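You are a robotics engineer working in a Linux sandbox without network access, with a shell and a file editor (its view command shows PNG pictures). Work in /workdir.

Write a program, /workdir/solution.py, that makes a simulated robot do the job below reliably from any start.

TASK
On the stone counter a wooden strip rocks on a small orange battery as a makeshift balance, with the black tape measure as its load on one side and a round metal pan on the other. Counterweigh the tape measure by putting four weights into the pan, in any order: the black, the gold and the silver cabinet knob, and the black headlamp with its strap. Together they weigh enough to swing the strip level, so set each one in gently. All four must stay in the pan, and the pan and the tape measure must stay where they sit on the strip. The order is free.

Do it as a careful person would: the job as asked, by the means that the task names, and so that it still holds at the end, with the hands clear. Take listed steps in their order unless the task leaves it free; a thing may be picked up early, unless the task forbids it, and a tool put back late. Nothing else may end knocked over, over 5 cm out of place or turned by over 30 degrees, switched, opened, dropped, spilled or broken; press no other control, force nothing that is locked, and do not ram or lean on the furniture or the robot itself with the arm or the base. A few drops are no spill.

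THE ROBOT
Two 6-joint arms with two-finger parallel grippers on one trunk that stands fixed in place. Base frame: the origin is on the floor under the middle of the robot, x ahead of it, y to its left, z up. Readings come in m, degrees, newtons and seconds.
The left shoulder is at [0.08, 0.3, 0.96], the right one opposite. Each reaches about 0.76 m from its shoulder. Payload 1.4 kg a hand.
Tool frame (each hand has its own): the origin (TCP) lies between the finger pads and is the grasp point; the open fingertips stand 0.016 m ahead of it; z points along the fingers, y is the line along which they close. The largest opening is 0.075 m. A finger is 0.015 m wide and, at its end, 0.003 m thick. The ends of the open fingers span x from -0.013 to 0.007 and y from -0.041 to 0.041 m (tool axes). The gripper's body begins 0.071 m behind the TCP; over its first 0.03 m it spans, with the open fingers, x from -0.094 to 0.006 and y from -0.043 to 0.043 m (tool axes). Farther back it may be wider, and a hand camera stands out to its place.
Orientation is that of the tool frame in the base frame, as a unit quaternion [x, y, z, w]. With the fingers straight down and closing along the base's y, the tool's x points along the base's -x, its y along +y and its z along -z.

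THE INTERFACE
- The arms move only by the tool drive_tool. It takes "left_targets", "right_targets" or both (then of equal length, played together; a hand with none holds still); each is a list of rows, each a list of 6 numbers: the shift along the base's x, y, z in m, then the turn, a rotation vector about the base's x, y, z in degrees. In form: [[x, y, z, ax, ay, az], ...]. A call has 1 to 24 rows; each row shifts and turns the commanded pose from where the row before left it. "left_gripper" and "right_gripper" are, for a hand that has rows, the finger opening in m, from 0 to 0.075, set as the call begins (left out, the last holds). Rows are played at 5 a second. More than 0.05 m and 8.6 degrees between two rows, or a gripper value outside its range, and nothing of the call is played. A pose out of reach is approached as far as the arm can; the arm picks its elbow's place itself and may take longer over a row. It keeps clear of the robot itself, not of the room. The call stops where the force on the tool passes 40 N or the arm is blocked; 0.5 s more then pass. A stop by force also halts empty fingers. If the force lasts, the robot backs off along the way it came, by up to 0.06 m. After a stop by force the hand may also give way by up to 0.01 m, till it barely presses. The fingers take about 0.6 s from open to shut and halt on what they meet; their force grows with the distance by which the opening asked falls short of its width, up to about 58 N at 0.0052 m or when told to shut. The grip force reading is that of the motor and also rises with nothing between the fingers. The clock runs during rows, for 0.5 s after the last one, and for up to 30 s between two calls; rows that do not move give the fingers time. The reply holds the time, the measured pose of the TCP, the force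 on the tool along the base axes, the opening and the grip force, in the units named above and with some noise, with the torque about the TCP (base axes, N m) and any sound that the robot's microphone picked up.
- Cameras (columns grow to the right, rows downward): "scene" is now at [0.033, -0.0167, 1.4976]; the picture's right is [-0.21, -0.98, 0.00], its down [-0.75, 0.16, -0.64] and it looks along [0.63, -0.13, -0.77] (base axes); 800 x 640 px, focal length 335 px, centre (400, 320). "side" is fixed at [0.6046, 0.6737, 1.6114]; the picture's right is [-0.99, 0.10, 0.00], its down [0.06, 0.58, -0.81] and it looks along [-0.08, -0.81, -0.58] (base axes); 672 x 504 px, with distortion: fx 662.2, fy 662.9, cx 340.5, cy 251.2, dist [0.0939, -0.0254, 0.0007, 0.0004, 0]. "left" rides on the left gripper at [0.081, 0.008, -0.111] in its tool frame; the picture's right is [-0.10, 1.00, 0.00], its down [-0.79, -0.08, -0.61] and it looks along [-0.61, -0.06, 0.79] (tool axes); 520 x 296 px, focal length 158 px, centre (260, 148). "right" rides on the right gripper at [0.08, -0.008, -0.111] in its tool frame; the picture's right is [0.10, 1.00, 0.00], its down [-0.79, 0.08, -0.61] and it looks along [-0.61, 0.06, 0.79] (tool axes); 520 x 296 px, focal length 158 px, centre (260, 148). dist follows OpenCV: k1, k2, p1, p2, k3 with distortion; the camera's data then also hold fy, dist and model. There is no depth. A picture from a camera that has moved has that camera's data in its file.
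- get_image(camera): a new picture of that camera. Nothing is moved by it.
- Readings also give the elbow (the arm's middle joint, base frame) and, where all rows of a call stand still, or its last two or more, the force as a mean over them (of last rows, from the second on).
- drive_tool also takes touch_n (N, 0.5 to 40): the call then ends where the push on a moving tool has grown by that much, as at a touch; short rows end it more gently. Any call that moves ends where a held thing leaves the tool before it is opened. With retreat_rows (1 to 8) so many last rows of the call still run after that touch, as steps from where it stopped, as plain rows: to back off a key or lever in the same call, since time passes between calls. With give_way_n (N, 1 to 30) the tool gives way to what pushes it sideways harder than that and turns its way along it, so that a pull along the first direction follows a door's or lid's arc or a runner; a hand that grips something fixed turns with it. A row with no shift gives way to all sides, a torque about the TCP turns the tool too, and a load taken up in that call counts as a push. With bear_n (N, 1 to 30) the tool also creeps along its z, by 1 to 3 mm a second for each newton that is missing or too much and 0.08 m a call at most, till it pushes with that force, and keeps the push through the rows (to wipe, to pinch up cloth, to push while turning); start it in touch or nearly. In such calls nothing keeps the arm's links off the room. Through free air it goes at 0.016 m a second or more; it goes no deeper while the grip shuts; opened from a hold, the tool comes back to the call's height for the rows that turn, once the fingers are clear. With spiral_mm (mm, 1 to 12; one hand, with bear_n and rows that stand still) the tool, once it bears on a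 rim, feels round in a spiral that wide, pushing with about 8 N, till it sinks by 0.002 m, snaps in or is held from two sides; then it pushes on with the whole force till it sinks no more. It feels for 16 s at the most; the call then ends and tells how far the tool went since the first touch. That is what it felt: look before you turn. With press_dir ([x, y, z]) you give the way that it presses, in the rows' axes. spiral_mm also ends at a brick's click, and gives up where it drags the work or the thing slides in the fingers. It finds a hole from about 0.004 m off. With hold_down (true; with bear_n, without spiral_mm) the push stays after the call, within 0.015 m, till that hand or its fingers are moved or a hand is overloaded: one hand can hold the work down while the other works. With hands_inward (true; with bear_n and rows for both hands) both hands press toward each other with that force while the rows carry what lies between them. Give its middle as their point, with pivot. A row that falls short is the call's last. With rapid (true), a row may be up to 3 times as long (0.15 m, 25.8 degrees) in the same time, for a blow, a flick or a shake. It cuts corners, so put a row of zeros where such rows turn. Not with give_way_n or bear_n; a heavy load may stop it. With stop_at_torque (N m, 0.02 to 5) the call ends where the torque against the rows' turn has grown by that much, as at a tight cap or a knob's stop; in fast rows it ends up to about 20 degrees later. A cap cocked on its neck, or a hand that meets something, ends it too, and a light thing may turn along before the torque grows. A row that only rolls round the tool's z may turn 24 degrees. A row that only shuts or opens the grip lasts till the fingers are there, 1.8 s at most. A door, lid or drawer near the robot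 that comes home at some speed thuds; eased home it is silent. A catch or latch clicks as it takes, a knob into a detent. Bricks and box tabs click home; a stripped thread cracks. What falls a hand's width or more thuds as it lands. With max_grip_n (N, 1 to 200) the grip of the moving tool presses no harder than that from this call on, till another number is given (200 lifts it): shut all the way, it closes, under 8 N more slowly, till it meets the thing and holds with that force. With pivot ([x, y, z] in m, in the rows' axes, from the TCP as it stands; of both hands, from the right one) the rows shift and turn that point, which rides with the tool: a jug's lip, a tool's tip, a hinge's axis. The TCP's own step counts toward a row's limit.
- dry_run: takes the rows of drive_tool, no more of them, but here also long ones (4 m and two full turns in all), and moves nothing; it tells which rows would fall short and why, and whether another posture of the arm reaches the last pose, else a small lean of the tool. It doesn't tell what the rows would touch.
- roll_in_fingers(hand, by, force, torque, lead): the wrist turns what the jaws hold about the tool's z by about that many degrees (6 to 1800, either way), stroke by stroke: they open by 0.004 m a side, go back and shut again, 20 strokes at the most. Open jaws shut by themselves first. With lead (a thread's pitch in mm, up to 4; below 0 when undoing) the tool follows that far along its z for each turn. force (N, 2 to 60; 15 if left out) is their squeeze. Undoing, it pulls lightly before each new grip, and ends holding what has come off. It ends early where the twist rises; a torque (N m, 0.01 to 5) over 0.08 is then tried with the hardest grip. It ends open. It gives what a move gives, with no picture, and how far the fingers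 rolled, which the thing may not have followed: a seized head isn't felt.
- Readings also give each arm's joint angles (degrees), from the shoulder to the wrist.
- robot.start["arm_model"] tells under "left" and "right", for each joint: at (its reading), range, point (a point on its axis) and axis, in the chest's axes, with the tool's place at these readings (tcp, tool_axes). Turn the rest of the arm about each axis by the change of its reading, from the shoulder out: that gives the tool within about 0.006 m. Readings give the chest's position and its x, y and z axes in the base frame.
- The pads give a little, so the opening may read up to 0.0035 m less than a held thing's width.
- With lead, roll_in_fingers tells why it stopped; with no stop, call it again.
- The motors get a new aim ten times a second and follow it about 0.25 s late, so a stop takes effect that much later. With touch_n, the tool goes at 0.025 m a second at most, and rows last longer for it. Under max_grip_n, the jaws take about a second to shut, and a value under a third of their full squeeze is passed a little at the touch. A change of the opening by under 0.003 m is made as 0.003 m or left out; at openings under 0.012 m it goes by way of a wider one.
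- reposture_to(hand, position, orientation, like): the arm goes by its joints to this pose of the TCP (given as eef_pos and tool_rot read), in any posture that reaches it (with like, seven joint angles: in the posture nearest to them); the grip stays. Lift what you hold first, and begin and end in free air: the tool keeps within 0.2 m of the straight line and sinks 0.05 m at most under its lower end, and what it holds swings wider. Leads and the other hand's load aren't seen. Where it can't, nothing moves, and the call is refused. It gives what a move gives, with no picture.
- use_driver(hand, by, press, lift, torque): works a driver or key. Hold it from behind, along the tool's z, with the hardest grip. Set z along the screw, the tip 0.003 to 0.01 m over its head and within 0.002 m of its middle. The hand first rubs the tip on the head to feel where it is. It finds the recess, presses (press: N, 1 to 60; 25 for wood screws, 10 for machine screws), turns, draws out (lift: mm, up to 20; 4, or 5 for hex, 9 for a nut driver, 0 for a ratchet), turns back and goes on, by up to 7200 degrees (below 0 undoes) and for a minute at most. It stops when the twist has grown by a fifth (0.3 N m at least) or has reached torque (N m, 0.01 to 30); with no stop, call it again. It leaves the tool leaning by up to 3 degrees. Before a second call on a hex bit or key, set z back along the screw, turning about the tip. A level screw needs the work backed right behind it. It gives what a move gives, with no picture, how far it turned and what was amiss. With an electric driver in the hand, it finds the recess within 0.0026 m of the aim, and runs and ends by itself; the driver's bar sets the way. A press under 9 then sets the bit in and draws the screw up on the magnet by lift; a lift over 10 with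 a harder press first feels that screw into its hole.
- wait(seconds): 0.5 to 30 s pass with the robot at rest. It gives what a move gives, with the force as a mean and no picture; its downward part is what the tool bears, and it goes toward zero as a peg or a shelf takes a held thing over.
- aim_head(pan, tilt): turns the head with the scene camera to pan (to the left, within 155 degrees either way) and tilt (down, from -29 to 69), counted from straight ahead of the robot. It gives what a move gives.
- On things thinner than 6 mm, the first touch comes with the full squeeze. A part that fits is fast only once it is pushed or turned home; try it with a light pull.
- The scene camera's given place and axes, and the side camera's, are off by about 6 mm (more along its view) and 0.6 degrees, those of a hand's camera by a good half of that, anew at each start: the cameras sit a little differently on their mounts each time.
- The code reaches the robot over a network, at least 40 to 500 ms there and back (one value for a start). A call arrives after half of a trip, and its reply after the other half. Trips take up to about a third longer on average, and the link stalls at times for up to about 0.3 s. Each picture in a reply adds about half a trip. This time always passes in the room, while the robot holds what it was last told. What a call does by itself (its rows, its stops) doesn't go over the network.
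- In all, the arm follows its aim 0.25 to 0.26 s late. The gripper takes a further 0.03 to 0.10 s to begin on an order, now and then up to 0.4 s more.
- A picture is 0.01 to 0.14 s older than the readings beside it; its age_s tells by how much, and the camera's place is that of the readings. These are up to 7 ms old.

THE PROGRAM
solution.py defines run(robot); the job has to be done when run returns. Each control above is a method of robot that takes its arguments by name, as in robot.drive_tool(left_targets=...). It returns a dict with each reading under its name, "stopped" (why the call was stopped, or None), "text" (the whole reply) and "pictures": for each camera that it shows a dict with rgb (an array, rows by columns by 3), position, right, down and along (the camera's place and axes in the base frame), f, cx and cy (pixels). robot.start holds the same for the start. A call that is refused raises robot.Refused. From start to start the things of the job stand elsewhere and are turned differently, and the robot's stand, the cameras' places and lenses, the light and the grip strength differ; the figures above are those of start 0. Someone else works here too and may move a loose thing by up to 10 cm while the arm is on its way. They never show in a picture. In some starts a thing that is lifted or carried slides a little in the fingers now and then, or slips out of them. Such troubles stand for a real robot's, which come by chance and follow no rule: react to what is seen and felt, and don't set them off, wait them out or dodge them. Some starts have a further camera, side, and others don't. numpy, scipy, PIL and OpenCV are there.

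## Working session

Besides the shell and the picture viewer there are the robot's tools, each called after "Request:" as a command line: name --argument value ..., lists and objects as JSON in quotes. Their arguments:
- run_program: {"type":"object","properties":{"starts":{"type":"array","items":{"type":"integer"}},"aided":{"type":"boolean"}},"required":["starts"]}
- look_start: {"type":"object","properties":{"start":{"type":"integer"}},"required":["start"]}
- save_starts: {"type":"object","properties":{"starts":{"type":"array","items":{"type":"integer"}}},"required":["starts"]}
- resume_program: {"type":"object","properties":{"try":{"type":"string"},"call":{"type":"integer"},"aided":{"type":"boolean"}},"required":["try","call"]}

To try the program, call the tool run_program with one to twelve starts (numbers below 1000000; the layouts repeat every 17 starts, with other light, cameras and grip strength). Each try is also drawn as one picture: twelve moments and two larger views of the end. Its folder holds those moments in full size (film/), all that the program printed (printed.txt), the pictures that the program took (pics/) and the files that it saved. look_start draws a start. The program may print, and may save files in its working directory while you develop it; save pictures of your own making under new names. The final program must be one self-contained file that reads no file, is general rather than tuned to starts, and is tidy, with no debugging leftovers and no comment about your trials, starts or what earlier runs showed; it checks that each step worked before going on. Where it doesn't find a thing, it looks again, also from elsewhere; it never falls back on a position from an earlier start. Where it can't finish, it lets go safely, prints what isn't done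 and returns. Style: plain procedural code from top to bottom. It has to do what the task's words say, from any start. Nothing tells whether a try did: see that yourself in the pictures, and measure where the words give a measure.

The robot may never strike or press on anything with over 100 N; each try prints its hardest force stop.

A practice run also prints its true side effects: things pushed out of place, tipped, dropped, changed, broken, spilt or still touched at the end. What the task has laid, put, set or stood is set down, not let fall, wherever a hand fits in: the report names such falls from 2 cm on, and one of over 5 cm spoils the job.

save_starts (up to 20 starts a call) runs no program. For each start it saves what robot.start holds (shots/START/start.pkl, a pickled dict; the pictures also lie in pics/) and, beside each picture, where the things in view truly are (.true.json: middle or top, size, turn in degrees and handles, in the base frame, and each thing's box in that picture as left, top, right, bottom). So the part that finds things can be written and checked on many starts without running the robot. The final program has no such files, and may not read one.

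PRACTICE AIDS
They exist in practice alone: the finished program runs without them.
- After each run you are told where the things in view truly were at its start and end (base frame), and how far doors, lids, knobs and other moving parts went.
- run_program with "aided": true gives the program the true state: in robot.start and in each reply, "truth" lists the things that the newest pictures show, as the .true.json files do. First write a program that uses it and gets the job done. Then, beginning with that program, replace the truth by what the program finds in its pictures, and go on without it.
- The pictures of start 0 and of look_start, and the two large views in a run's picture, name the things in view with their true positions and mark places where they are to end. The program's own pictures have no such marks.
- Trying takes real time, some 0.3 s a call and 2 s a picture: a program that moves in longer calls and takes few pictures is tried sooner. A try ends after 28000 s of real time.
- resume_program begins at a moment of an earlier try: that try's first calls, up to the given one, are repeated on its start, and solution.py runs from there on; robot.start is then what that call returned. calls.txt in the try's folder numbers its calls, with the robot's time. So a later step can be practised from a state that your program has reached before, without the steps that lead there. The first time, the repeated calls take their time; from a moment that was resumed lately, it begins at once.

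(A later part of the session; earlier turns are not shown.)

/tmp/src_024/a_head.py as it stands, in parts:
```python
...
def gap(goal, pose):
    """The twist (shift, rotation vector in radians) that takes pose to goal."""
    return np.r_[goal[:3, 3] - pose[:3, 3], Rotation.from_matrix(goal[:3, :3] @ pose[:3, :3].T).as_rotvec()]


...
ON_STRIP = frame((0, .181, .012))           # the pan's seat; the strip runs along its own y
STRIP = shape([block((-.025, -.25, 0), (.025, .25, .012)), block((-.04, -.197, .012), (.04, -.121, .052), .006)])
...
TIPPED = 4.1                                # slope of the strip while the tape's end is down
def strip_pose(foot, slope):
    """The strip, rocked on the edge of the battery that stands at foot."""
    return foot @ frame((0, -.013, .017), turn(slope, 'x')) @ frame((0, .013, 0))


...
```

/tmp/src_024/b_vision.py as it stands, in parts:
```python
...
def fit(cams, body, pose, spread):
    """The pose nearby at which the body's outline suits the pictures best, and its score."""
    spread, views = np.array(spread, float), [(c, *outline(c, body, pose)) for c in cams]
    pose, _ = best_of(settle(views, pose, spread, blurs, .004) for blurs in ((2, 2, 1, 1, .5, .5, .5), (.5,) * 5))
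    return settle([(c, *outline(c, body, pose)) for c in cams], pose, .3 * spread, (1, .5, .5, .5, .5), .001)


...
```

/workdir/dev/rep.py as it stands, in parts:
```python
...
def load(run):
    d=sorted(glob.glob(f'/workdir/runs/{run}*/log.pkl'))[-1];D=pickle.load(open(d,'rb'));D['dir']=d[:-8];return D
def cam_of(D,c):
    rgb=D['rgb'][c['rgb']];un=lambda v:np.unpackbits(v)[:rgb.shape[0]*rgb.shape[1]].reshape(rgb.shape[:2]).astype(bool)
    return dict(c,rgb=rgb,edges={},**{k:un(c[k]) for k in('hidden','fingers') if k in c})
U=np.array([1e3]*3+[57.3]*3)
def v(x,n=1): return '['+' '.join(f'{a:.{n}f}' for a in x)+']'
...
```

Request:
run_program --starts '[48,57,54,58,59,60]' --aided true

```text
start 48: the program ran to its end; ended at 334 s after 160 calls; force stops 0; side effects: none; picture: runs/024_start48/film.png
truly, at the start (base frame, m): cabinet knob middle [0.5, -0.036, 0.928], turned -52.0 degrees; drain pan middle [0.61, 0.15, 0.98], turned -90.0 degrees; cabinet knob middle [0.552, -0.103, 0.928], turned 103.0 degrees; cabinet knob middle [0.547, -0.182, 0.928], turned 64.0 degrees; headlamp middle [0.501, 0.092, 0.933], turned 6.0 degrees; tape measure middle [0.61, -0.19, 0.953], turned -90.0 degrees; cap nut middle [0.672, 0.387, 0.919], turned -90.0 degrees; cap nut middle [0.681, 0.364, 0.919], turned -90.0 degrees; lamp bracket middle [0.751, 0.326, 0.935], turned -70.0 degrees; nine volt battery middle [0.61, -0.03, 0.923], turned 0.0 degrees; marked trim strip middle [0.61, -0.031, 0.939], turned -90.0 degrees
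truly, at the end (base frame, m): cabinet knob middle [0.613, 0.178, 0.989], turned -27.0 degrees; drain pan middle [0.61, 0.154, 0.968], turned -89.0 degrees; cabinet knob middle [0.603, 0.143, 0.988], turned 106.0 degrees; cabinet knob middle [0.582, 0.169, 0.988], turned 108.0 degrees; headlamp middle [0.607, 0.158, 0.967], turned 74.0 degrees; tape measure middle [0.61, -0.189, 0.963], turned -90.0 degrees; cap nut middle [0.672, 0.387, 0.919], turned -90.0 degrees; cap nut middle [0.681, 0.364, 0.919], turned -90.0 degrees
truly, parts that move: pliers handle turns from 0 (shut) to 30 (open) degrees: 0 at the start, 0 to 0 on the way, 0 at the end
Done: the weights are in the pan and the strip has swung level.

start 57: the program ran to its end; ended at 416 s after 197 calls; force stops 0; side effects: none; picture: runs/024_start57/film.png
truly, at the start (base frame, m): cabinet knob middle [0.525, -0.059, 0.928], turned -77.0 degrees; drain pan middle [0.66, 0.15, 0.98], turned -90.0 degrees; cabinet knob middle [0.586, -0.08, 0.928], turned 121.0 degrees; cabinet knob middle [0.565, -0.274, 0.928], turned 168.0 degrees; headlamp middle [0.586, 0.03, 0.933], turned 5.0 degrees; tape measure middle [0.66, -0.19, 0.953], turned -90.0 degrees; cap nut middle [0.722, 0.387, 0.919], turned -90.0 degrees; cap nut middle [0.731, 0.364, 0.919], turned -90.0 degrees; nine volt battery middle [0.66, -0.03, 0.923], turned 0.0 degrees; marked trim strip middle [0.66, -0.031, 0.939], turned -90.0 degrees; lamp bracket middle [0.801, 0.326, 0.935], turned -70.0 degrees
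truly, at the end (base frame, m): cabinet knob middle [0.66, 0.182, 0.989], turned -52.0 degrees; drain pan middle [0.659, 0.155, 0.968], turned -91.0 degrees; cabinet knob middle [0.651, 0.143, 0.988], turned 137.0 degrees; cabinet knob middle [0.631, 0.168, 0.988], turned -145.0 degrees; headlamp middle [0.654, 0.157, 0.967], turned 76.0 degrees; tape measure middle [0.655, -0.189, 0.962], turned -92.0 degrees
truly, parts that move: pliers handle turns from 0 (shut) to 30 (open) degrees: 0 at the start, 0 to 0 on the way, 0 at the end
Done: the weights are in the pan and the strip has swung level.

start 54: the program ran to its end; ended at 281 s after 163 calls; force stops 0; side effects: none; picture: runs/024_start54/film.png
truly, at the start (base frame, m): cabinet knob middle [0.48, -0.076, 0.928], turned -66.0 degrees; drain pan middle [0.61, 0.15, 0.98], turned -90.0 degrees; cabinet knob middle [0.551, -0.11, 0.928], turned 71.0 degrees; cabinet knob middle [0.506, -0.186, 0.928], turned 134.0 degrees; headlamp middle [0.513, 0.033, 0.933], turned -179.0 degrees; tape measure middle [0.61, -0.19, 0.953], turned -90.0 degrees; cap nut middle [0.672, 0.387, 0.919], turned -90.0 degrees; cap nut middle [0.681, 0.364, 0.919], turned -90.0 degrees; nine volt battery middle [0.61, -0.03, 0.923], turned 0.0 degrees; marked trim strip middle [0.61, -0.031, 0.939], turned -90.0 degrees; lamp bracket middle [0.751, 0.326, 0.935], turned -70.0 degrees
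truly, at the end (base frame, m): cabinet knob middle [0.617, 0.178, 0.989], turned -40.0 degrees; drain pan middle [0.612, 0.153, 0.968], turned -90.0 degrees; cabinet knob middle [0.606, 0.143, 0.988], turned 86.0 degrees; cabinet knob middle [0.587, 0.168, 0.988], turned 172.0 degrees; headlamp middle [0.609, 0.156, 0.967], turned 75.0 degrees; tape measure middle [0.61, -0.189, 0.962], turned -90.0 degrees; cap nut middle [0.672, 0.387, 0.919], turned -90.0 degrees; cap nut middle [0.681, 0.364, 0.919], turned -90.0 degrees
Done: the weights are in the pan and the strip has swung level.

start 58: the program ran to its end; ended at 324 s after 189 calls; force stops 0; side effects: none; picture: runs/024_start58/film.png
truly, at the start (base frame, m): cabinet knob middle [0.556, -0.008, 0.928], turned -167.0 degrees; drain pan middle [0.66, 0.15, 0.98], turned -90.0 degrees; cabinet knob middle [0.514, -0.123, 0.928], turned 76.0 degrees; cabinet knob middle [0.55, -0.18, 0.928], turned 78.0 degrees; headlamp middle [0.557, 0.06, 0.933], turned -90.0 degrees; tape measure middle [0.66, -0.19, 0.953], turned -90.0 degrees; cap nut middle [0.722, 0.387, 0.919], turned -90.0 degrees; cap nut middle [0.731, 0.364, 0.919], turned -90.0 degrees; nine volt battery middle [0.66, -0.03, 0.923], turned 0.0 degrees; marked trim strip middle [0.66, -0.031, 0.939], turned -90.0 degrees; lamp bracket middle [0.801, 0.326, 0.935], turned -70.0 degrees
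truly, at the end (base frame, m): cabinet knob middle [0.668, 0.178, 0.989], turned -152.0 degrees; drain pan middle [0.661, 0.153, 0.968], turned -90.0 degrees; cabinet knob middle [0.659, 0.14, 0.988], turned 103.0 degrees; cabinet knob middle [0.639, 0.165, 0.989], turned 105.0 degrees; headlamp middle [0.657, 0.154, 0.967], turned 75.0 degrees; tape measure middle [0.659, -0.189, 0.962], turned -90.0 degrees; cap nut middle [0.722, 0.387, 0.919], turned -90.0 degrees
Done: the weights are in the pan and the strip has swung level.

start 59: the program ran to its end; ended at 355 s after 185 calls; force stops 0; side effects: none; picture: runs/024_start59/film.png
truly, at the start (base frame, m): cabinet knob middle [0.57, -0.031, 0.928], turned 83.0 degrees; drain pan middle [0.66, 0.15, 0.98], turned -90.0 degrees; cabinet knob middle [0.549, -0.165, 0.928], turned 17.0 degrees; cabinet knob middle [0.567, -0.305, 0.928], turned -41.0 degrees; headlamp middle [0.575, 0.04, 0.933], turned 82.0 degrees; tape measure middle [0.66, -0.19, 0.953], turned -90.0 degrees; nine volt battery middle [0.66, -0.03, 0.923], turned 0.0 degrees; marked trim strip middle [0.66, -0.031, 0.939], turned -90.0 degrees; lamp bracket middle [0.801, 0.326, 0.935], turned -70.0 degrees
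truly, at the end (base frame, m): cabinet knob middle [0.669, 0.18, 0.989], turned 102.0 degrees; drain pan middle [0.665, 0.154, 0.968], turned -86.0 degrees; cabinet knob middle [0.66, 0.143, 0.988], turned 44.0 degrees; cabinet knob middle [0.64, 0.167, 0.989], turned 9.0 degrees; headlamp middle [0.662, 0.156, 0.967], turned 77.0 degrees; tape measure middle [0.659, -0.189, 0.962], turned -90.0 degrees
truly, parts that move: pliers handle turns from 0 (shut) to 30 (open) degrees: 0 at the start, 0 to 0 on the way, 0 at the end
63 the headlamp is not seen where it was
Done: the weights are in the pan and the strip has swung level.

start 60: the program ran to its end; ended at 422 s after 214 calls; force stops 0; side effects: none; picture: runs/024_start60/film.png
truly, at the start (base frame, m): cabinet knob middle [0.572, -0.11, 0.928], turned 164.0 degrees; drain pan middle [0.66, 0.1, 0.98], turned -90.0 degrees; cabinet knob middle [0.574, -0.18, 0.928], turned 60.0 degrees; cabinet knob middle [0.554, -0.356, 0.928], turned -120.0 degrees; headlamp middle [0.574, -0.015, 0.933], turned -15.0 degrees; tape measure middle [0.66, -0.24, 0.953], turned -90.0 degrees; nine volt battery middle [0.66, -0.08, 0.923], turned 0.0 degrees; marked trim strip middle [0.66, -0.081, 0.939], turned -90.0 degrees; lamp bracket middle [0.801, 0.276, 0.935], turned -70.0 degrees
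truly, at the end (base frame, m): cabinet knob middle [0.665, 0.128, 0.989], turned -175.0 degrees; drain pan middle [0.662, 0.102, 0.968], turned -90.0 degrees; cabinet knob middle [0.649, 0.091, 0.988], turned 68.0 degrees; cabinet knob middle [0.635, 0.118, 0.992], turned -69.0 degrees; headlamp middle [0.659, 0.107, 0.967], turned 71.0 degrees; tape measure middle [0.659, -0.239, 0.962], turned -90.0 degrees
Done: the weights are in the pan and the strip has swung level.
```

```bash
cd /workdir; for r in 57 59; do echo == $r; python3 dev/rep.py 024_start$r 0 600 "note text truth" | grep -v "width\|found" | cut -c1-140; done
```

```text
== 57
38 NOTE survey 5
38 NOTE step left headlamp counter
83 NOTE miss [1.2 0.6 1.7]
103 NOTE step left headlamp pan
121 NOTE miss [-0.5 -0.6 -0.4]
145 NOTE astray [ 1. -2.  0.]
145 NOTE release [-1.9 0.6 2.1 0.2 0.1 -0.2]
150 NOTE step left knob pan
156 TRUE drain pan [659 153 981 -91 4]
156 TRUE tape measure [655 -191 953 -92 4]
156 TRUE marked trim strip [661 -31 939 -92 4]
166 NOTE miss [-1.6  0.7  0.1]
196 NOTE astray [ 1. -4.  0.]
196 NOTE release [-0.1 0.5 4.8 0.2 0.1 0.3]
200 NOTE step left knob pan
217 NOTE miss [-0.5  2.6 -3.6]
243 NOTE astray [ 2. -4.  0.]
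243 NOTE release [-1.7 0.2 3.5 -0.4 0.1 0.0]
247 NOTE step right knob counter
271 NOTE miss [ 2.4 -0.4  0.5]
290 NOTE step left knob pan
314 NOTE miss [4.7 1.8 1.8]
326 NOTE miss [ 3.2 -0.4  0.7]
353 NOTE astray [ 0. -4.  0.]
353 NOTE release [0.6 -1.3 1.6 -0.2 0.0 -0.0]
366 TRUE drain pan [659 155 968 -91 0]
366 TRUE tape measure [655 -189 962 -92 0]
372 TRUE marked trim strip [661 -31 938 -92 0]
388 NOTE survey 5
== 59
32 NOTE survey 5
32 NOTE step left headlamp pan
63 NOTE TROUBLE the headlamp is not seen where it was
89 NOTE survey 5
89 NOTE step left headlamp pan
123 NOTE miss [-3.5  1.5 -0.3]
147 NOTE astray [ 3. -1. -0.]
147 NOTE release [2.5 0.9 4.4 -0.2 -1.6 0.2]
151 NOTE step left knob pan
157 TRUE drain pan [664 151 980 -86 4]
164 NOTE miss [-0.1 -1.2  1. ]
182 NOTE astray [-1. -2. -0.]
182 NOTE release [2.1 0.9 3.1 -0.1 -0.4 -0.0]
186 NOTE step left knob pan
200 NOTE miss [-2.  -0.3 -0.6]
220 NOTE astray [ 1. -2. -0.]
220 NOTE release [-1.1 -0.9 4.8 0.1 0.1 -0.4]
225 NOTE step right knob counter
245 NOTE miss [-0.6 -1.6 -0.6]
263 NOTE step left knob pan
280 NOTE miss [-0.9  2.7  1.9]
305 NOTE astray [-2. -2. -0.]
305 NOTE release [1.4 -1.9 5.0 -0.2 -0.6 0.2]
316 TRUE drain pan [665 154 968 -86 0]
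316 TRUE tape measure [659 -189 962 -90 0]
320 TRUE marked trim strip [660 -31 938 -90 0]
333 NOTE survey 5
```

```bash
cd /workdir; python3 dev/rep.py 024_start57 120 157 "note move look fit truth headlamp" | cut -c1-150; python3 - <<'E'
exec(open('/workdir/dev/rep.py').read().split("if __name__")[0])
D=load('024_start57')
for e in D['log']:
    if e[0]=='truth' and 30<e[1]<160:
        print(round(e[1]),e[2],[(t['name'][:5],np.round(np.array(t['centre'])*1e3).astype(int).tolist(),round(t['yaw'])) for t in e[3] if t['name'] in('drain pan','tape measure','marked trim strip','headlamp')])
E
```

```text
121     move l [568 47 946] [-0.2 -0.1 0.7] [1.5, -0.7, 1.1]
121 look l 118 [0.5 0.1 -0.3 0.0 -0.1 0.1] at [568 48 945] h-37 t57 w67.6
121   fit see_weight HEADLAMP 0.45 [0.3 0.4 0.0 0.0 -0.0 0.1]
121 NOTE miss [-0.5 -0.6 -0.4]
125 NOTE width 0.0446
127     move l [567 49 961] [-3.0 1.0 -6.2] [-3.0, 0.7, -4.7]
127 TRUE headlamp [542 66 948 53 1]
127 look l 198 [-0.7 0.1 -0.3 -0.1 0.0 -0.1] at [566 49 960] h-37 t56 w44.6
127   fit see_hold HEADLAMP 0.46 [-0.7 0.1 -0.0 0.2 -0.0 -0.8]
131     move l [575 63 962] [-0.3 1.6 0.7] [-5.7, 4.0, -1.9]
131 TRUE headlamp [548 71 950 78 1]
131 look l 236 [0.3 1.2 0.5 0.0 0.0 -0.1] at [576 64 962] h-13 t57 w44.6
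131   fit see_hold HEADLAMP 0.40 [0.5 0.2 -0.1 0.1 0.0 2.0]
135     move l [577 63 1055] [0.8 -0.5 -1.1] [-5.6, 3.6, -5.5]
137     move l [680 149 1052] [0.2 -0.8 -3.3] [-14.0, 2.4, -5.5]
137 TRUE headlamp [654 153 1037 76 5]
137 look l 78 [-0.5 -2.9 -1.9 -0.1 -0.1 0.1] at [680 146 1050] h-14 t61 w44.6
137   fit see_hold HEADLAMP 0.46 [0.2 0.8 0.1 0.1 -0.2 -0.1]
137   fit see_pan PAN 0.42 [-3.9 -1.4 -0.4 0.0 0.0 0.0]
140     move l [676 147 1048] [-0.4 0.2 -2.9] [15.1, -3.7, 4.2]
143     move l [679 148 1034] [-0.9 0.8 17.7] [-2.2, 1.2, 0.3]
144     move l [680 147 999] [-0.8 -0.3 -11.3] [-4.2, 0.8, -0.4]
145     move l [680 147 994] [-0.1 0.4 -0.8] [4.3, -1.5, 1.5]
145 NOTE astray [ 1. -2.  0.]
145 NOTE release [-1.9 0.6 2.1 0.2 0.1 -0.2]
150     move l [675 147 1064] [2.1 -1.1 2.9] [-2.6, 0.3, -4.3]
150 NOTE step left knob pan
156     move l [524 -57 1004] [0.9 0.7 4.9] [5.8, -3.0, 2.8]
156 TRUE drain pan [659 153 981 -91 4]
156 TRUE headlamp [654 155 980 76 4]
156 TRUE tape measure [655 -191 953 -92 4]
156 TRUE marked trim strip [661 -31 939 -92 4]
156 look l 51 [1.7 0.8 0.7 0.1 -0.4 -0.3] at [525 -56 1004] h-40 t61 w41.6
156   fit see_weight KNOB 0.33 [0.3 0.1 0.0 0.0 0.0 0.0]
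33 left [('drain', [660, 150, 980], -90), ('headl', [586, 30, 933], 5), ('tape ', [660, -190, 953], -90), ('marke', [660, -31, 939], -90)]
33 left [('drain', [660, 150, 980], -90), ('headl', [586, 30, 933], 5), ('tape ', [660, -190, 953], -90), ('marke', [660, -31, 939], -90)]
38 left [('drain', [660, 150, 980], -90), ('headl', [586, 30, 933], 5), ('tape ', [660, -190, 953], -90), ('marke', [660, -31, 939], -90)]
73 left [('drain', [660, 150, 980], -90), ('headl', [586, 30, 933], 5), ('tape ', [660, -190, 953], -90), ('marke', [660, -31, 939], -90)]
76 left [('drain', [660, 150, 980], -90), ('headl', [586, 30, 933], 5), ('tape ', [660, -190, 953], -90), ('marke', [660, -31, 939], -90)]
83 left [('drain', [660, 150, 980], -90), ('headl', [586, 30, 933], 5), ('tape ', [660, -190, 953], -90), ('marke', [660, -31, 939], -90)]
89 left [('drain', [660, 150, 980], -90), ('headl', [581, 29, 948], 7), ('tape ', [660, -190, 953], -90), ('marke', [660, -31, 939], -90)]
93 left [('drain', [660, 150, 980], -90), ('headl', [548, 64, 958], 52), ('tape ', [660, -190, 953], -90), ('marke', [660, -31, 939], -90)]
103 left [('drain', [660, 150, 980], -90), ('headl', [545, 64, 933], 52), ('tape ', [660, -190, 953], -90), ('marke', [660, -31, 939], -90)]
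111 left [('drain', [660, 150, 980], -90), ('headl', [545, 64, 933], 52), ('tape ', [660, -190, 953], -90), ('marke', [660, -31, 939], -90)]
114 left [('drain', [660, 150, 980], -90), ('headl', [545, 64, 933], 52), ('tape ', [660, -190, 953], -90), ('marke', [660, -31, 939], -90)]
121 left [('drain', [660, 150, 980], -90), ('headl', [545, 64, 933], 52), ('tape ', [660, -190, 953], -90), ('marke', [660, -31, 939], -90)]
127 left [('drain', [660, 150, 980], -90), ('headl', [542, 66, 948], 53), ('tape ', [660, -190, 953], -90), ('marke', [660, -31, 939], -90)]
131 left [('drain', [660, 150, 980], -90), ('headl', [548, 71, 950], 78), ('tape ', [660, -190, 953], -90), ('marke', [660, -31, 939], -90)]
137 left [('drain', [660, 150, 980], -90), ('headl', [654, 153, 1037], 76), ('tape ', [660, -190, 953], -90), ('marke', [660, -31, 939], -90)]
156 left [('drain', [659, 153, 981], -91), ('headl', [654, 155, 980], 76), ('tape ', [655, -191, 953], -92), ('marke', [661, -31, 939], -92)]
160 left [('drain', [659, 153, 981], -91), ('headl', [654, 155, 980], 76), ('tape ', [655, -191, 953], -92), ('marke', [661, -31, 939], -92)]
```

Request:
run_program --starts '[61,62,64,65,66,67]' --aided true

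```text
start 61: the program ran to its end; ended at 325 s after 165 calls; force stops 0; side effects: none; picture: runs/025_start61/film.png
truly, at the start (base frame, m): cabinet knob middle [0.521, 0.011, 0.928], turned -30.0 degrees; drain pan middle [0.66, 0.2, 0.98], turned -90.0 degrees; cabinet knob middle [0.537, -0.084, 0.928], turned 6.0 degrees; cabinet knob middle [0.591, -0.193, 0.928], turned 156.0 degrees; headlamp middle [0.534, 0.128, 0.933], turned 17.0 degrees; tape measure middle [0.66, -0.14, 0.953], turned -90.0 degrees; nine volt battery middle [0.66, 0.02, 0.923], turned 0.0 degrees; marked trim strip middle [0.66, 0.019, 0.939], turned -90.0 degrees; lamp bracket middle [0.801, 0.376, 0.935], turned -70.0 degrees
truly, at the end (base frame, m): cabinet knob middle [0.668, 0.232, 0.989], turned -8.0 degrees; drain pan middle [0.664, 0.206, 0.968], turned -87.0 degrees; cabinet knob middle [0.661, 0.195, 0.988], turned 38.0 degrees; cabinet knob middle [0.635, 0.219, 0.988], turned -162.0 degrees; headlamp middle [0.66, 0.208, 0.967], turned 81.0 degrees; tape measure middle [0.66, -0.139, 0.963], turned -90.0 degrees; cap nut middle [0.722, 0.437, 0.919], turned -90.0 degrees; cap nut middle [0.731, 0.414, 0.919], turned -90.0 degrees
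truly, parts that move: pliers handle turns from 0 (shut) to 30 (open) degrees: 0 at the start, 0 to 0 on the way, 0 at the end
Done: the weights are in the pan and the strip has swung level.

start 62: the program ran to its end; ended at 606 s after 289 calls; force stops 0; side effects: none; picture: runs/025_start62/film.png
truly, at the start (base frame, m): cabinet knob middle [0.59, -0.097, 0.928], turned 176.0 degrees; drain pan middle [0.66, 0.1, 0.98], turned -90.0 degrees; cabinet knob middle [0.581, -0.174, 0.928], turned -142.0 degrees; cabinet knob middle [0.585, -0.354, 0.928], turned -104.0 degrees; headlamp middle [0.538, 0.031, 0.933], turned -37.0 degrees; tape measure middle [0.66, -0.24, 0.953], turned -90.0 degrees; nine volt battery middle [0.66, -0.08, 0.923], turned 0.0 degrees; marked trim strip middle [0.66, -0.081, 0.939], turned -90.0 degrees; lamp bracket middle [0.801, 0.276, 0.935], turned -70.0 degrees
truly, at the end (base frame, m): cabinet knob middle [0.665, 0.131, 0.988], turned -170.0 degrees; drain pan middle [0.66, 0.104, 0.968], turned -89.0 degrees; cabinet knob middle [0.653, 0.093, 0.988], turned -109.0 degrees; cabinet knob middle [0.634, 0.121, 0.988], turned -61.0 degrees; headlamp middle [0.658, 0.108, 0.967], turned 72.0 degrees; tape measure middle [0.66, -0.239, 0.963], turned -90.0 degrees
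truly, parts that move: pliers handle turns from 0 (shut) to 30 (open) degrees: 0 at the start, 0 to 0 on the way, 0 at the end
72 the headlamp is not seen where it was
Done: the weights are in the pan and the strip has swung level.

start 64: the program ran to its end; ended at 399 s after 216 calls; force stops 0; side effects: none; picture: runs/025_start64/film.png
truly, at the start (base frame, m): cabinet knob middle [0.598, -0.085, 0.928], turned -149.0 degrees; drain pan middle [0.66, 0.1, 0.98], turned -90.0 degrees; cabinet knob middle [0.525, -0.191, 0.928], turned 63.0 degrees; cabinet knob middle [0.592, -0.28, 0.928], turned -114.0 degrees; headlamp middle [0.542, -0.003, 0.933], turned -92.0 degrees; tape measure middle [0.66, -0.24, 0.953], turned -90.0 degrees; cap nut middle [0.722, 0.337, 0.919], turned -90.0 degrees; cap nut middle [0.731, 0.314, 0.919], turned -90.0 degrees; nine volt battery middle [0.66, -0.08, 0.923], turned 0.0 degrees; marked trim strip middle [0.66, -0.081, 0.939], turned -90.0 degrees; lamp bracket middle [0.801, 0.276, 0.935], turned -70.0 degrees
truly, at the end (base frame, m): cabinet knob middle [0.666, 0.128, 0.989], turned -147.0 degrees; drain pan middle [0.662, 0.103, 0.968], turned -90.0 degrees; cabinet knob middle [0.653, 0.092, 0.988], turned 99.0 degrees; cabinet knob middle [0.633, 0.118, 0.988], turned -77.0 degrees; headlamp middle [0.66, 0.108, 0.967], turned 71.0 degrees; tape measure middle [0.659, -0.239, 0.963], turned -91.0 degrees
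truly, parts that move: pliers handle turns from 0 (shut) to 30 (open) degrees: 0 at the start, 0 to 0 on the way, 0 at the end
Done: the weights are in the pan and the strip has swung level.

start 65: the program ran to its end; ended at 349 s after 163 calls; force stops 0; side effects: none; picture: runs/025_start65/film.png
truly, at the start (base frame, m): cabinet knob middle [0.5, -0.036, 0.928], turned -52.0 degrees; drain pan middle [0.61, 0.15, 0.98], turned -90.0 degrees; cabinet knob middle [0.552, -0.103, 0.928], turned 103.0 degrees; cabinet knob middle [0.547, -0.182, 0.928], turned 64.0 degrees; headlamp middle [0.501, 0.092, 0.933], turned 6.0 degrees; tape measure middle [0.61, -0.19, 0.953], turned -90.0 degrees; lamp bracket middle [0.751, 0.326, 0.935], turned -70.0 degrees; nine volt battery middle [0.61, -0.03, 0.923], turned 0.0 degrees; marked trim strip middle [0.61, -0.031, 0.939], turned -90.0 degrees
truly, at the end (base frame, m): cabinet knob middle [0.613, 0.18, 0.989], turned -26.0 degrees; drain pan middle [0.609, 0.153, 0.968], turned -90.0 degrees; cabinet knob middle [0.603, 0.142, 0.988], turned 107.0 degrees; cabinet knob middle [0.582, 0.167, 0.988], turned 109.0 degrees; headlamp middle [0.606, 0.156, 0.967], turned 76.0 degrees; tape measure middle [0.61, -0.189, 0.962], turned -90.0 degrees; cap nut middle [0.672, 0.387, 0.919], turned -90.0 degrees; cap nut middle [0.681, 0.364, 0.919], turned -90.0 degrees
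truly, parts that move: pliers handle turns from 0 (shut) to 30 (open) degrees: 0 at the start, 0 to 0 on the way, 0 at the end
Done: the weights are in the pan and the strip has swung level.

start 66: the program ran to its end; ended at 388 s after 235 calls; force stops 0; side effects: none; picture: runs/025_start66/film.png
truly, at the start (base frame, m): cabinet knob middle [0.572, -0.07, 0.928], turned 55.0 degrees; drain pan middle [0.66, 0.15, 0.98], turned -90.0 degrees; cabinet knob middle [0.529, -0.145, 0.928], turned -116.0 degrees; cabinet knob middle [0.593, -0.204, 0.928], turned -7.0 degrees; headlamp middle [0.561, 0.008, 0.933], turned -94.0 degrees; tape measure middle [0.66, -0.19, 0.953], turned -90.0 degrees; cap nut middle [0.722, 0.387, 0.919], turned -90.0 degrees; cap nut middle [0.731, 0.364, 0.919], turned -90.0 degrees; nine volt battery middle [0.66, -0.03, 0.923], turned 0.0 degrees; marked trim strip middle [0.66, -0.031, 0.939], turned -90.0 degrees; lamp bracket middle [0.801, 0.326, 0.935], turned -70.0 degrees
truly, at the end (base frame, m): cabinet knob middle [0.665, 0.18, 0.989], turned 83.0 degrees; drain pan middle [0.66, 0.154, 0.968], turned -88.0 degrees; cabinet knob middle [0.653, 0.142, 0.988], turned -91.0 degrees; cabinet knob middle [0.632, 0.168, 0.988], turned 37.0 degrees; headlamp middle [0.658, 0.159, 0.967], turned 75.0 degrees; tape measure middle [0.66, -0.189, 0.963], turned -90.0 degrees
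truly, parts that move: pliers handle turns from 0 (shut) to 30 (open) degrees: 0 at the start, 0 to 0 on the way, 0 at the end
Done: the weights are in the pan and the strip has swung level.

start 67: the program ran to its end; ended at 565 s after 287 calls; force stops 0; side effects: none; picture: runs/025_start67/film.png
truly, at the start (base frame, m): cabinet knob middle [0.647, -0.146, 0.928], turned 83.0 degrees; drain pan middle [0.71, 0.1, 0.98], turned -90.0 degrees; cabinet knob middle [0.582, -0.212, 0.928], turned 31.0 degrees; cabinet knob middle [0.625, -0.324, 0.928], turned 44.0 degrees; headlamp middle [0.612, -0.058, 0.933], turned -6.0 degrees; tape measure middle [0.71, -0.24, 0.953], turned -90.0 degrees; cap nut middle [0.772, 0.337, 0.919], turned -90.0 degrees; cap nut middle [0.781, 0.314, 0.919], turned -90.0 degrees; nine volt battery middle [0.71, -0.08, 0.923], turned 0.0 degrees; marked trim strip middle [0.71, -0.081, 0.939], turned -90.0 degrees
truly, at the end (base frame, m): cabinet knob middle [0.712, 0.132, 0.989], turned 117.0 degrees; drain pan middle [0.708, 0.104, 0.968], turned -89.0 degrees; cabinet knob middle [0.698, 0.093, 0.988], turned 55.0 degrees; cabinet knob middle [0.68, 0.119, 0.988], turned 75.0 degrees; headlamp middle [0.705, 0.107, 0.967], turned 73.0 degrees; tape measure middle [0.71, -0.239, 0.963], turned -90.0 degrees
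truly, parts that move: pliers handle turns from 0 (shut) to 30 (open) degrees: 0 at the start, 0 to 0 on the way, 0 at the end
Done: the weights are in the pan and the strip has swung level.
```

Request:
run_program --starts '[68,69,70,71,72,73]' --aided true

```text
start 68: the program ran to its end; ended at 420 s after 211 calls; force stops 0; side effects: none; picture: runs/026_start68/film.png
truly, at the start (base frame, m): cabinet knob middle [0.583, -0.084, 0.928], turned 121.0 degrees; drain pan middle [0.71, 0.1, 0.98], turned -90.0 degrees; cabinet knob middle [0.599, -0.151, 0.928], turned -164.0 degrees; cabinet knob middle [0.61, -0.317, 0.928], turned -93.0 degrees; headlamp middle [0.588, 0.037, 0.933], turned 112.0 degrees; tape measure middle [0.71, -0.24, 0.953], turned -90.0 degrees; nine volt battery middle [0.71, -0.08, 0.923], turned 0.0 degrees; cap nut middle [0.781, 0.314, 0.919], turned -90.0 degrees; marked trim strip middle [0.71, -0.081, 0.939], turned -90.0 degrees
truly, at the end (base frame, m): cabinet knob middle [0.712, 0.13, 0.989], turned 144.0 degrees; drain pan middle [0.71, 0.103, 0.968], turned -90.0 degrees; cabinet knob middle [0.702, 0.092, 0.988], turned -140.0 degrees; cabinet knob middle [0.682, 0.116, 0.988], turned -59.0 degrees; headlamp middle [0.709, 0.105, 0.967], turned 73.0 degrees; tape measure middle [0.71, -0.239, 0.962], turned -90.0 degrees
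62 the headlamp is not seen where it was
Done: the weights are in the pan and the strip has swung level.

start 69: the program ran to its end; ended at 390 s after 214 calls; force stops 0; side effects: none; picture: runs/026_start69/film.png
truly, at the start (base frame, m): cabinet knob middle [0.554, -0.011, 0.928], turned -96.0 degrees; drain pan middle [0.66, 0.15, 0.98], turned -90.0 degrees; cabinet knob middle [0.551, -0.161, 0.928], turned 13.0 degrees; cabinet knob middle [0.529, -0.237, 0.928], turned -32.0 degrees; headlamp middle [0.557, 0.06, 0.933], turned -90.0 degrees; tape measure middle [0.66, -0.19, 0.953], turned -90.0 degrees; cap nut middle [0.722, 0.387, 0.919], turned -90.0 degrees; cap nut middle [0.731, 0.364, 0.919], turned -90.0 degrees; nine volt battery middle [0.66, -0.03, 0.923], turned 0.0 degrees; marked trim strip middle [0.66, -0.031, 0.939], turned -90.0 degrees; lamp bracket middle [0.801, 0.326, 0.935], turned -70.0 degrees
truly, at the end (base frame, m): cabinet knob middle [0.663, 0.183, 0.988], turned -78.0 degrees; drain pan middle [0.663, 0.156, 0.968], turned -88.0 degrees; cabinet knob middle [0.656, 0.149, 0.988], turned 41.0 degrees; cabinet knob middle [0.632, 0.17, 0.988], turned 18.0 degrees; headlamp middle [0.659, 0.158, 0.967], turned 81.0 degrees; tape measure middle [0.659, -0.189, 0.963], turned -90.0 degrees
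Done: the weights are in the pan and the strip has swung level.

start 70: the program ran to its end; ended at 314 s after 166 calls; force stops 0; side effects: none; picture: runs/026_start70/film.png
truly, at the start (base frame, m): cabinet knob middle [0.541, 0.031, 0.928], turned 28.0 degrees; drain pan middle [0.66, 0.2, 0.98], turned -90.0 degrees; cabinet knob middle [0.557, -0.032, 0.928], turned 137.0 degrees; cabinet knob middle [0.582, -0.136, 0.928], turned -177.0 degrees; headlamp middle [0.554, 0.128, 0.933], turned 3.0 degrees; tape measure middle [0.66, -0.14, 0.953], turned -90.0 degrees; nine volt battery middle [0.66, 0.02, 0.923], turned 0.0 degrees; marked trim strip middle [0.66, 0.019, 0.939], turned -90.0 degrees; lamp bracket middle [0.801, 0.376, 0.935], turned -70.0 degrees
truly, at the end (base frame, m): cabinet knob middle [0.664, 0.23, 0.989], turned 46.0 degrees; drain pan middle [0.664, 0.203, 0.968], turned -88.0 degrees; cabinet knob middle [0.66, 0.191, 0.988], turned 156.0 degrees; cabinet knob middle [0.636, 0.213, 0.988], turned -159.0 degrees; headlamp middle [0.66, 0.207, 0.967], turned 80.0 degrees; tape measure middle [0.659, -0.139, 0.962], turned -90.0 degrees; cap nut middle [0.722, 0.437, 0.919], turned -90.0 degrees; cap nut middle [0.731, 0.414, 0.919], turned -90.0 degrees
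truly, parts that move: pliers handle turns from 0 (shut) to 30 (open) degrees: 0 at the start, 0 to 0 on the way, 0 at the end
Done: the weights are in the pan and the strip has swung level.

start 71: the program ran to its end; ended at 329 s after 174 calls; force stops 0; side effects: none; picture: runs/026_start71/film.png
truly, at the start (base frame, m): cabinet knob middle [0.48, -0.076, 0.928], turned -66.0 degrees; drain pan middle [0.61, 0.15, 0.98], turned -90.0 degrees; cabinet knob middle [0.551, -0.11, 0.928], turned 71.0 degrees; cabinet knob middle [0.506, -0.186, 0.928], turned 134.0 degrees; headlamp middle [0.513, 0.033, 0.933], turned -179.0 degrees; tape measure middle [0.61, -0.19, 0.953], turned -90.0 degrees; cap nut middle [0.672, 0.387, 0.919], turned -90.0 degrees; cap nut middle [0.681, 0.364, 0.919], turned -90.0 degrees; nine volt battery middle [0.61, -0.03, 0.923], turned 0.0 degrees; marked trim strip middle [0.61, -0.031, 0.939], turned -90.0 degrees; lamp bracket middle [0.751, 0.326, 0.935], turned -70.0 degrees
truly, at the end (base frame, m): cabinet knob middle [0.619, 0.179, 0.989], turned -40.0 degrees; drain pan middle [0.613, 0.155, 0.968], turned -87.0 degrees; cabinet knob middle [0.61, 0.14, 0.988], turned 86.0 degrees; cabinet knob middle [0.59, 0.168, 0.988], turned 172.0 degrees; headlamp middle [0.61, 0.159, 0.967], turned 79.0 degrees; tape measure middle [0.61, -0.189, 0.963], turned -90.0 degrees; cap nut middle [0.672, 0.387, 0.919], turned -90.0 degrees; cap nut middle [0.681, 0.364, 0.919], turned -90.0 degrees
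Done: the weights are in the pan and the strip has swung level.

start 72: the program ran to its end; ended at 358 s after 193 calls; force stops 0; side effects: none; picture: runs/026_start72/film.png
truly, at the start (base frame, m): cabinet knob middle [0.531, -0.039, 0.928], turned 35.0 degrees; drain pan middle [0.61, 0.15, 0.98], turned -90.0 degrees; cabinet knob middle [0.519, -0.146, 0.928], turned -37.0 degrees; cabinet knob middle [0.541, -0.215, 0.928], turned -93.0 degrees; headlamp middle [0.507, 0.06, 0.933], turned -90.0 degrees; tape measure middle [0.61, -0.19, 0.953], turned -90.0 degrees; lamp bracket middle [0.751, 0.326, 0.935], turned -70.0 degrees; nine volt battery middle [0.61, -0.03, 0.923], turned 0.0 degrees; marked trim strip middle [0.61, -0.031, 0.939], turned -90.0 degrees
truly, at the end (base frame, m): cabinet knob middle [0.618, 0.179, 0.989], turned 59.0 degrees; drain pan middle [0.611, 0.154, 0.968], turned -88.0 degrees; cabinet knob middle [0.604, 0.143, 0.988], turned -13.0 degrees; cabinet knob middle [0.585, 0.168, 0.988], turned -47.0 degrees; headlamp middle [0.608, 0.158, 0.967], turned 75.0 degrees; tape measure middle [0.61, -0.189, 0.963], turned -90.0 degrees; cap nut middle [0.672, 0.387, 0.919], turned -90.0 degrees; cap nut middle [0.681, 0.364, 0.919], turned -90.0 degrees
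truly, parts that move: pliers handle turns from 0 (shut) to 30 (open) degrees: 0 at the start, 0 to 0 on the way, 0 at the end
Done: the weights are in the pan and the strip has swung level.

start 73: the program ran to its end; ended at 399 s after 218 calls; force stops 0; side effects: none; picture: runs/026_start73/film.png
truly, at the start (base frame, m): cabinet knob middle [0.583, -0.075, 0.928], turned 63.0 degrees; drain pan middle [0.66, 0.15, 0.98], turned -90.0 degrees; cabinet knob middle [0.542, -0.134, 0.928], turned -33.0 degrees; cabinet knob middle [0.568, -0.265, 0.928], turned 146.0 degrees; headlamp middle [0.54, 0.086, 0.933], turned -80.0 degrees; tape measure middle [0.66, -0.19, 0.953], turned -90.0 degrees; cap nut middle [0.722, 0.387, 0.919], turned -90.0 degrees; cap nut middle [0.731, 0.364, 0.919], turned -90.0 degrees; nine volt battery middle [0.66, -0.03, 0.923], turned 0.0 degrees; marked trim strip middle [0.66, -0.031, 0.939], turned -90.0 degrees; lamp bracket middle [0.801, 0.326, 0.935], turned -70.0 degrees
truly, at the end (base frame, m): cabinet knob middle [0.661, 0.18, 0.988], turned 79.0 degrees; drain pan middle [0.66, 0.154, 0.968], turned -88.0 degrees; cabinet knob middle [0.653, 0.145, 0.988], turned -7.0 degrees; cabinet knob middle [0.631, 0.169, 0.988], turned -168.0 degrees; headlamp middle [0.656, 0.158, 0.967], turned 79.0 degrees; tape measure middle [0.66, -0.189, 0.963], turned -90.0 degrees; cap nut middle [0.722, 0.387, 0.919], turned -90.0 degrees
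truly, parts that move: pliers handle turns from 0 (shut) to 30 (open) degrees: 0 at the start, 0 to 0 on the way, 0 at the end
Done: the weights are in the pan and the strip has swung level.
```

```bash
cd /workdir; cat > dev/t49.py <<'E'
exec(open('/workdir/dev/rep.py').read().split("if __name__")[0])
for run in sys.argv[1:]:
    D=load(run);S=[e for e in D['log'] if e[0]=='fit' and e[2]=='see_pan' and len(e[3])>1]
    ts=sorted({e[1] for e in S})[:3]
    for t in ts:
        G=[e for e in S if e[1]==t];cams=[cam_of(D,c) for c in G[0][3]]
        k=int(np.argmax([e[7]-4*norm(gap(e[6],e[5])[:3]) for e in G]));slope=(TIPPED,1.5,0,-TIPPED)[k];pan=G[k][6]
        s0=strip_pose(D['scene']['foot'],slope)
        s,sc=fit(cams,STRIP,s0,(.006,.003,0,0,0,.03))
        tr=[x for e in D['log'] if e[0]=='truth' and e[1]<=t for x in e[3] if x['name']=='marked trim strip'][-1]
        print(run,round(t),slope,f'{sc:.2f}','moved',v(gap(s,s0)[[0,1,5]]*U[[0,1,5]]),'astray old',v(gap(s0@ON_STRIP,pan)[:2]*1e3),'new',v(gap(s@ON_STRIP,pan)[:2]*1e3),'true',np.round(np.array(tr['centre'][:2])*1e3),tr['yaw'])
E
python3 dev/t49.py 021_start53 022_start42 024_start57 024_start59 025_start61 025_start62 025_start67 026_start68 026_start71 026_start72
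```

```text
021_start53 185 4.1 0.37 moved [-0.4 -1.5 0.6] astray old [-1.7 -1.3] new [-4.0 -2.8] true [660.  19.] -90.0
021_start53 254 4.1 0.36 moved [13.4 -1.2 -2.7] astray old [-19.0 1.2] new [2.8 -0.5] true [675.  20.] -94.0
021_start53 312 4.1 0.34 moved [13.2 -1.8 -2.8] astray old [-20.8 -0.4] new [1.1 -2.6] true [675.  20.] -94.0
022_start42 157 4.1 0.45 moved [0.2 -0.1 -0.2] astray old [-18.8 -11.7] new [-18.2 -11.8] true [660. -31.] -90.0
022_start42 502 1.5 0.42 moved [-0.8 -3.2 1.3] astray old [-6.2 -11.3] new [-11.3 -14.5] true [660. -31.] -91.0
024_start57 38 4.1 0.37 moved [0.1 -0.1 0.1] astray old [-2.7 -3.1] new [-2.8 -3.2] true [660. -31.] -90.0
024_start57 388 0 0.40 moved [0.6 -1.0 -2.6] astray old [-0.4 -4.0] new [8.4 -5.2] true [661. -31.] -92.0
024_start59 32 4.1 0.39 moved [0.0 -0.8 0.5] astray old [-0.4 -1.3] new [-2.0 -2.1] true [660. -31.] -90.0
024_start59 89 4.1 0.42 moved [-0.0 -1.0 0.7] astray old [-0.7 -1.5] new [-2.9 -2.5] true [660. -31.] -90.0
024_start59 333 1.5 0.43 moved [-0.9 -4.1 1.6] astray old [-5.1 -2.8] new [-11.1 -6.8] true [660. -31.] -90.0
025_start61 33 4.1 0.42 moved [-0.5 -0.4 0.3] astray old [-1.1 -1.1] new [-2.4 -1.4] true [660.  19.] -90.0
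025_start61 296 0 0.45 moved [-0.5 -0.4 -0.4] astray old [-4.5 -3.8] new [-3.8 -4.2] true [660.  20.] -90.0
025_start62 33 4.1 0.40 moved [-0.0 0.0 0.3] astray old [-1.2 -1.8] new [-2.2 -1.7] true [660. -81.] -90.0
025_start62 101 4.1 0.42 moved [-0.3 -0.5 0.5] astray old [-0.7 -1.1] new [-2.6 -1.6] true [660. -81.] -90.0
025_start62 180 4.1 0.39 moved [-0.6 -0.4 0.4] astray old [-0.6 -1.5] new [-2.3 -2.0] true [660. -81.] -90.0
025_start67 34 4.1 0.40 moved [-0.1 0.2 0.4] astray old [-2.1 -2.5] new [-3.3 -2.3] true [710. -81.] -90.0
025_start67 118 4.1 0.42 moved [-0.1 -0.1 0.4] astray old [-2.1 -2.7] new [-3.4 -2.8] true [710. -81.] -90.0
025_start67 538 0 0.41 moved [-0.2 -0.7 -0.2] astray old [0.6 -3.0] new [1.1 -3.7] true [710. -80.] -90.0
026_start68 31 4.1 0.41 moved [-0.7 -0.9 0.3] astray old [-1.4 -1.5] new [-3.2 -2.5] true [710. -81.] -90.0
026_start68 89 4.1 0.40 moved [-0.9 -1.1 0.4] astray old [-1.4 -1.0] new [-3.6 -2.0] true [710. -81.] -90.0
026_start68 390 0 0.41 moved [-1.1 -0.6 -0.1] astray old [0.5 -0.6] new [-0.3 -1.2] true [710. -80.] -90.0
026_start71 32 4.1 0.41 moved [-0.3 -0.4 0.6] astray old [-1.4 -2.2] new [-3.5 -2.6] true [610. -31.] -90.0
026_start71 299 0 0.43 moved [-0.5 -0.3 -0.0] astray old [-3.1 -3.0] new [-3.6 -3.3] true [610. -30.] -90.0
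026_start72 30 4.1 0.40 moved [0.2 -0.1 -0.3] astray old [-4.0 -2.1] new [-2.8 -2.1] true [610. -31.] -90.0
026_start72 328 0 0.43 moved [0.4 -0.4 -0.9] astray old [-3.6 -1.4] new [-0.4 -1.9] true [610. -30.] -90.0
```

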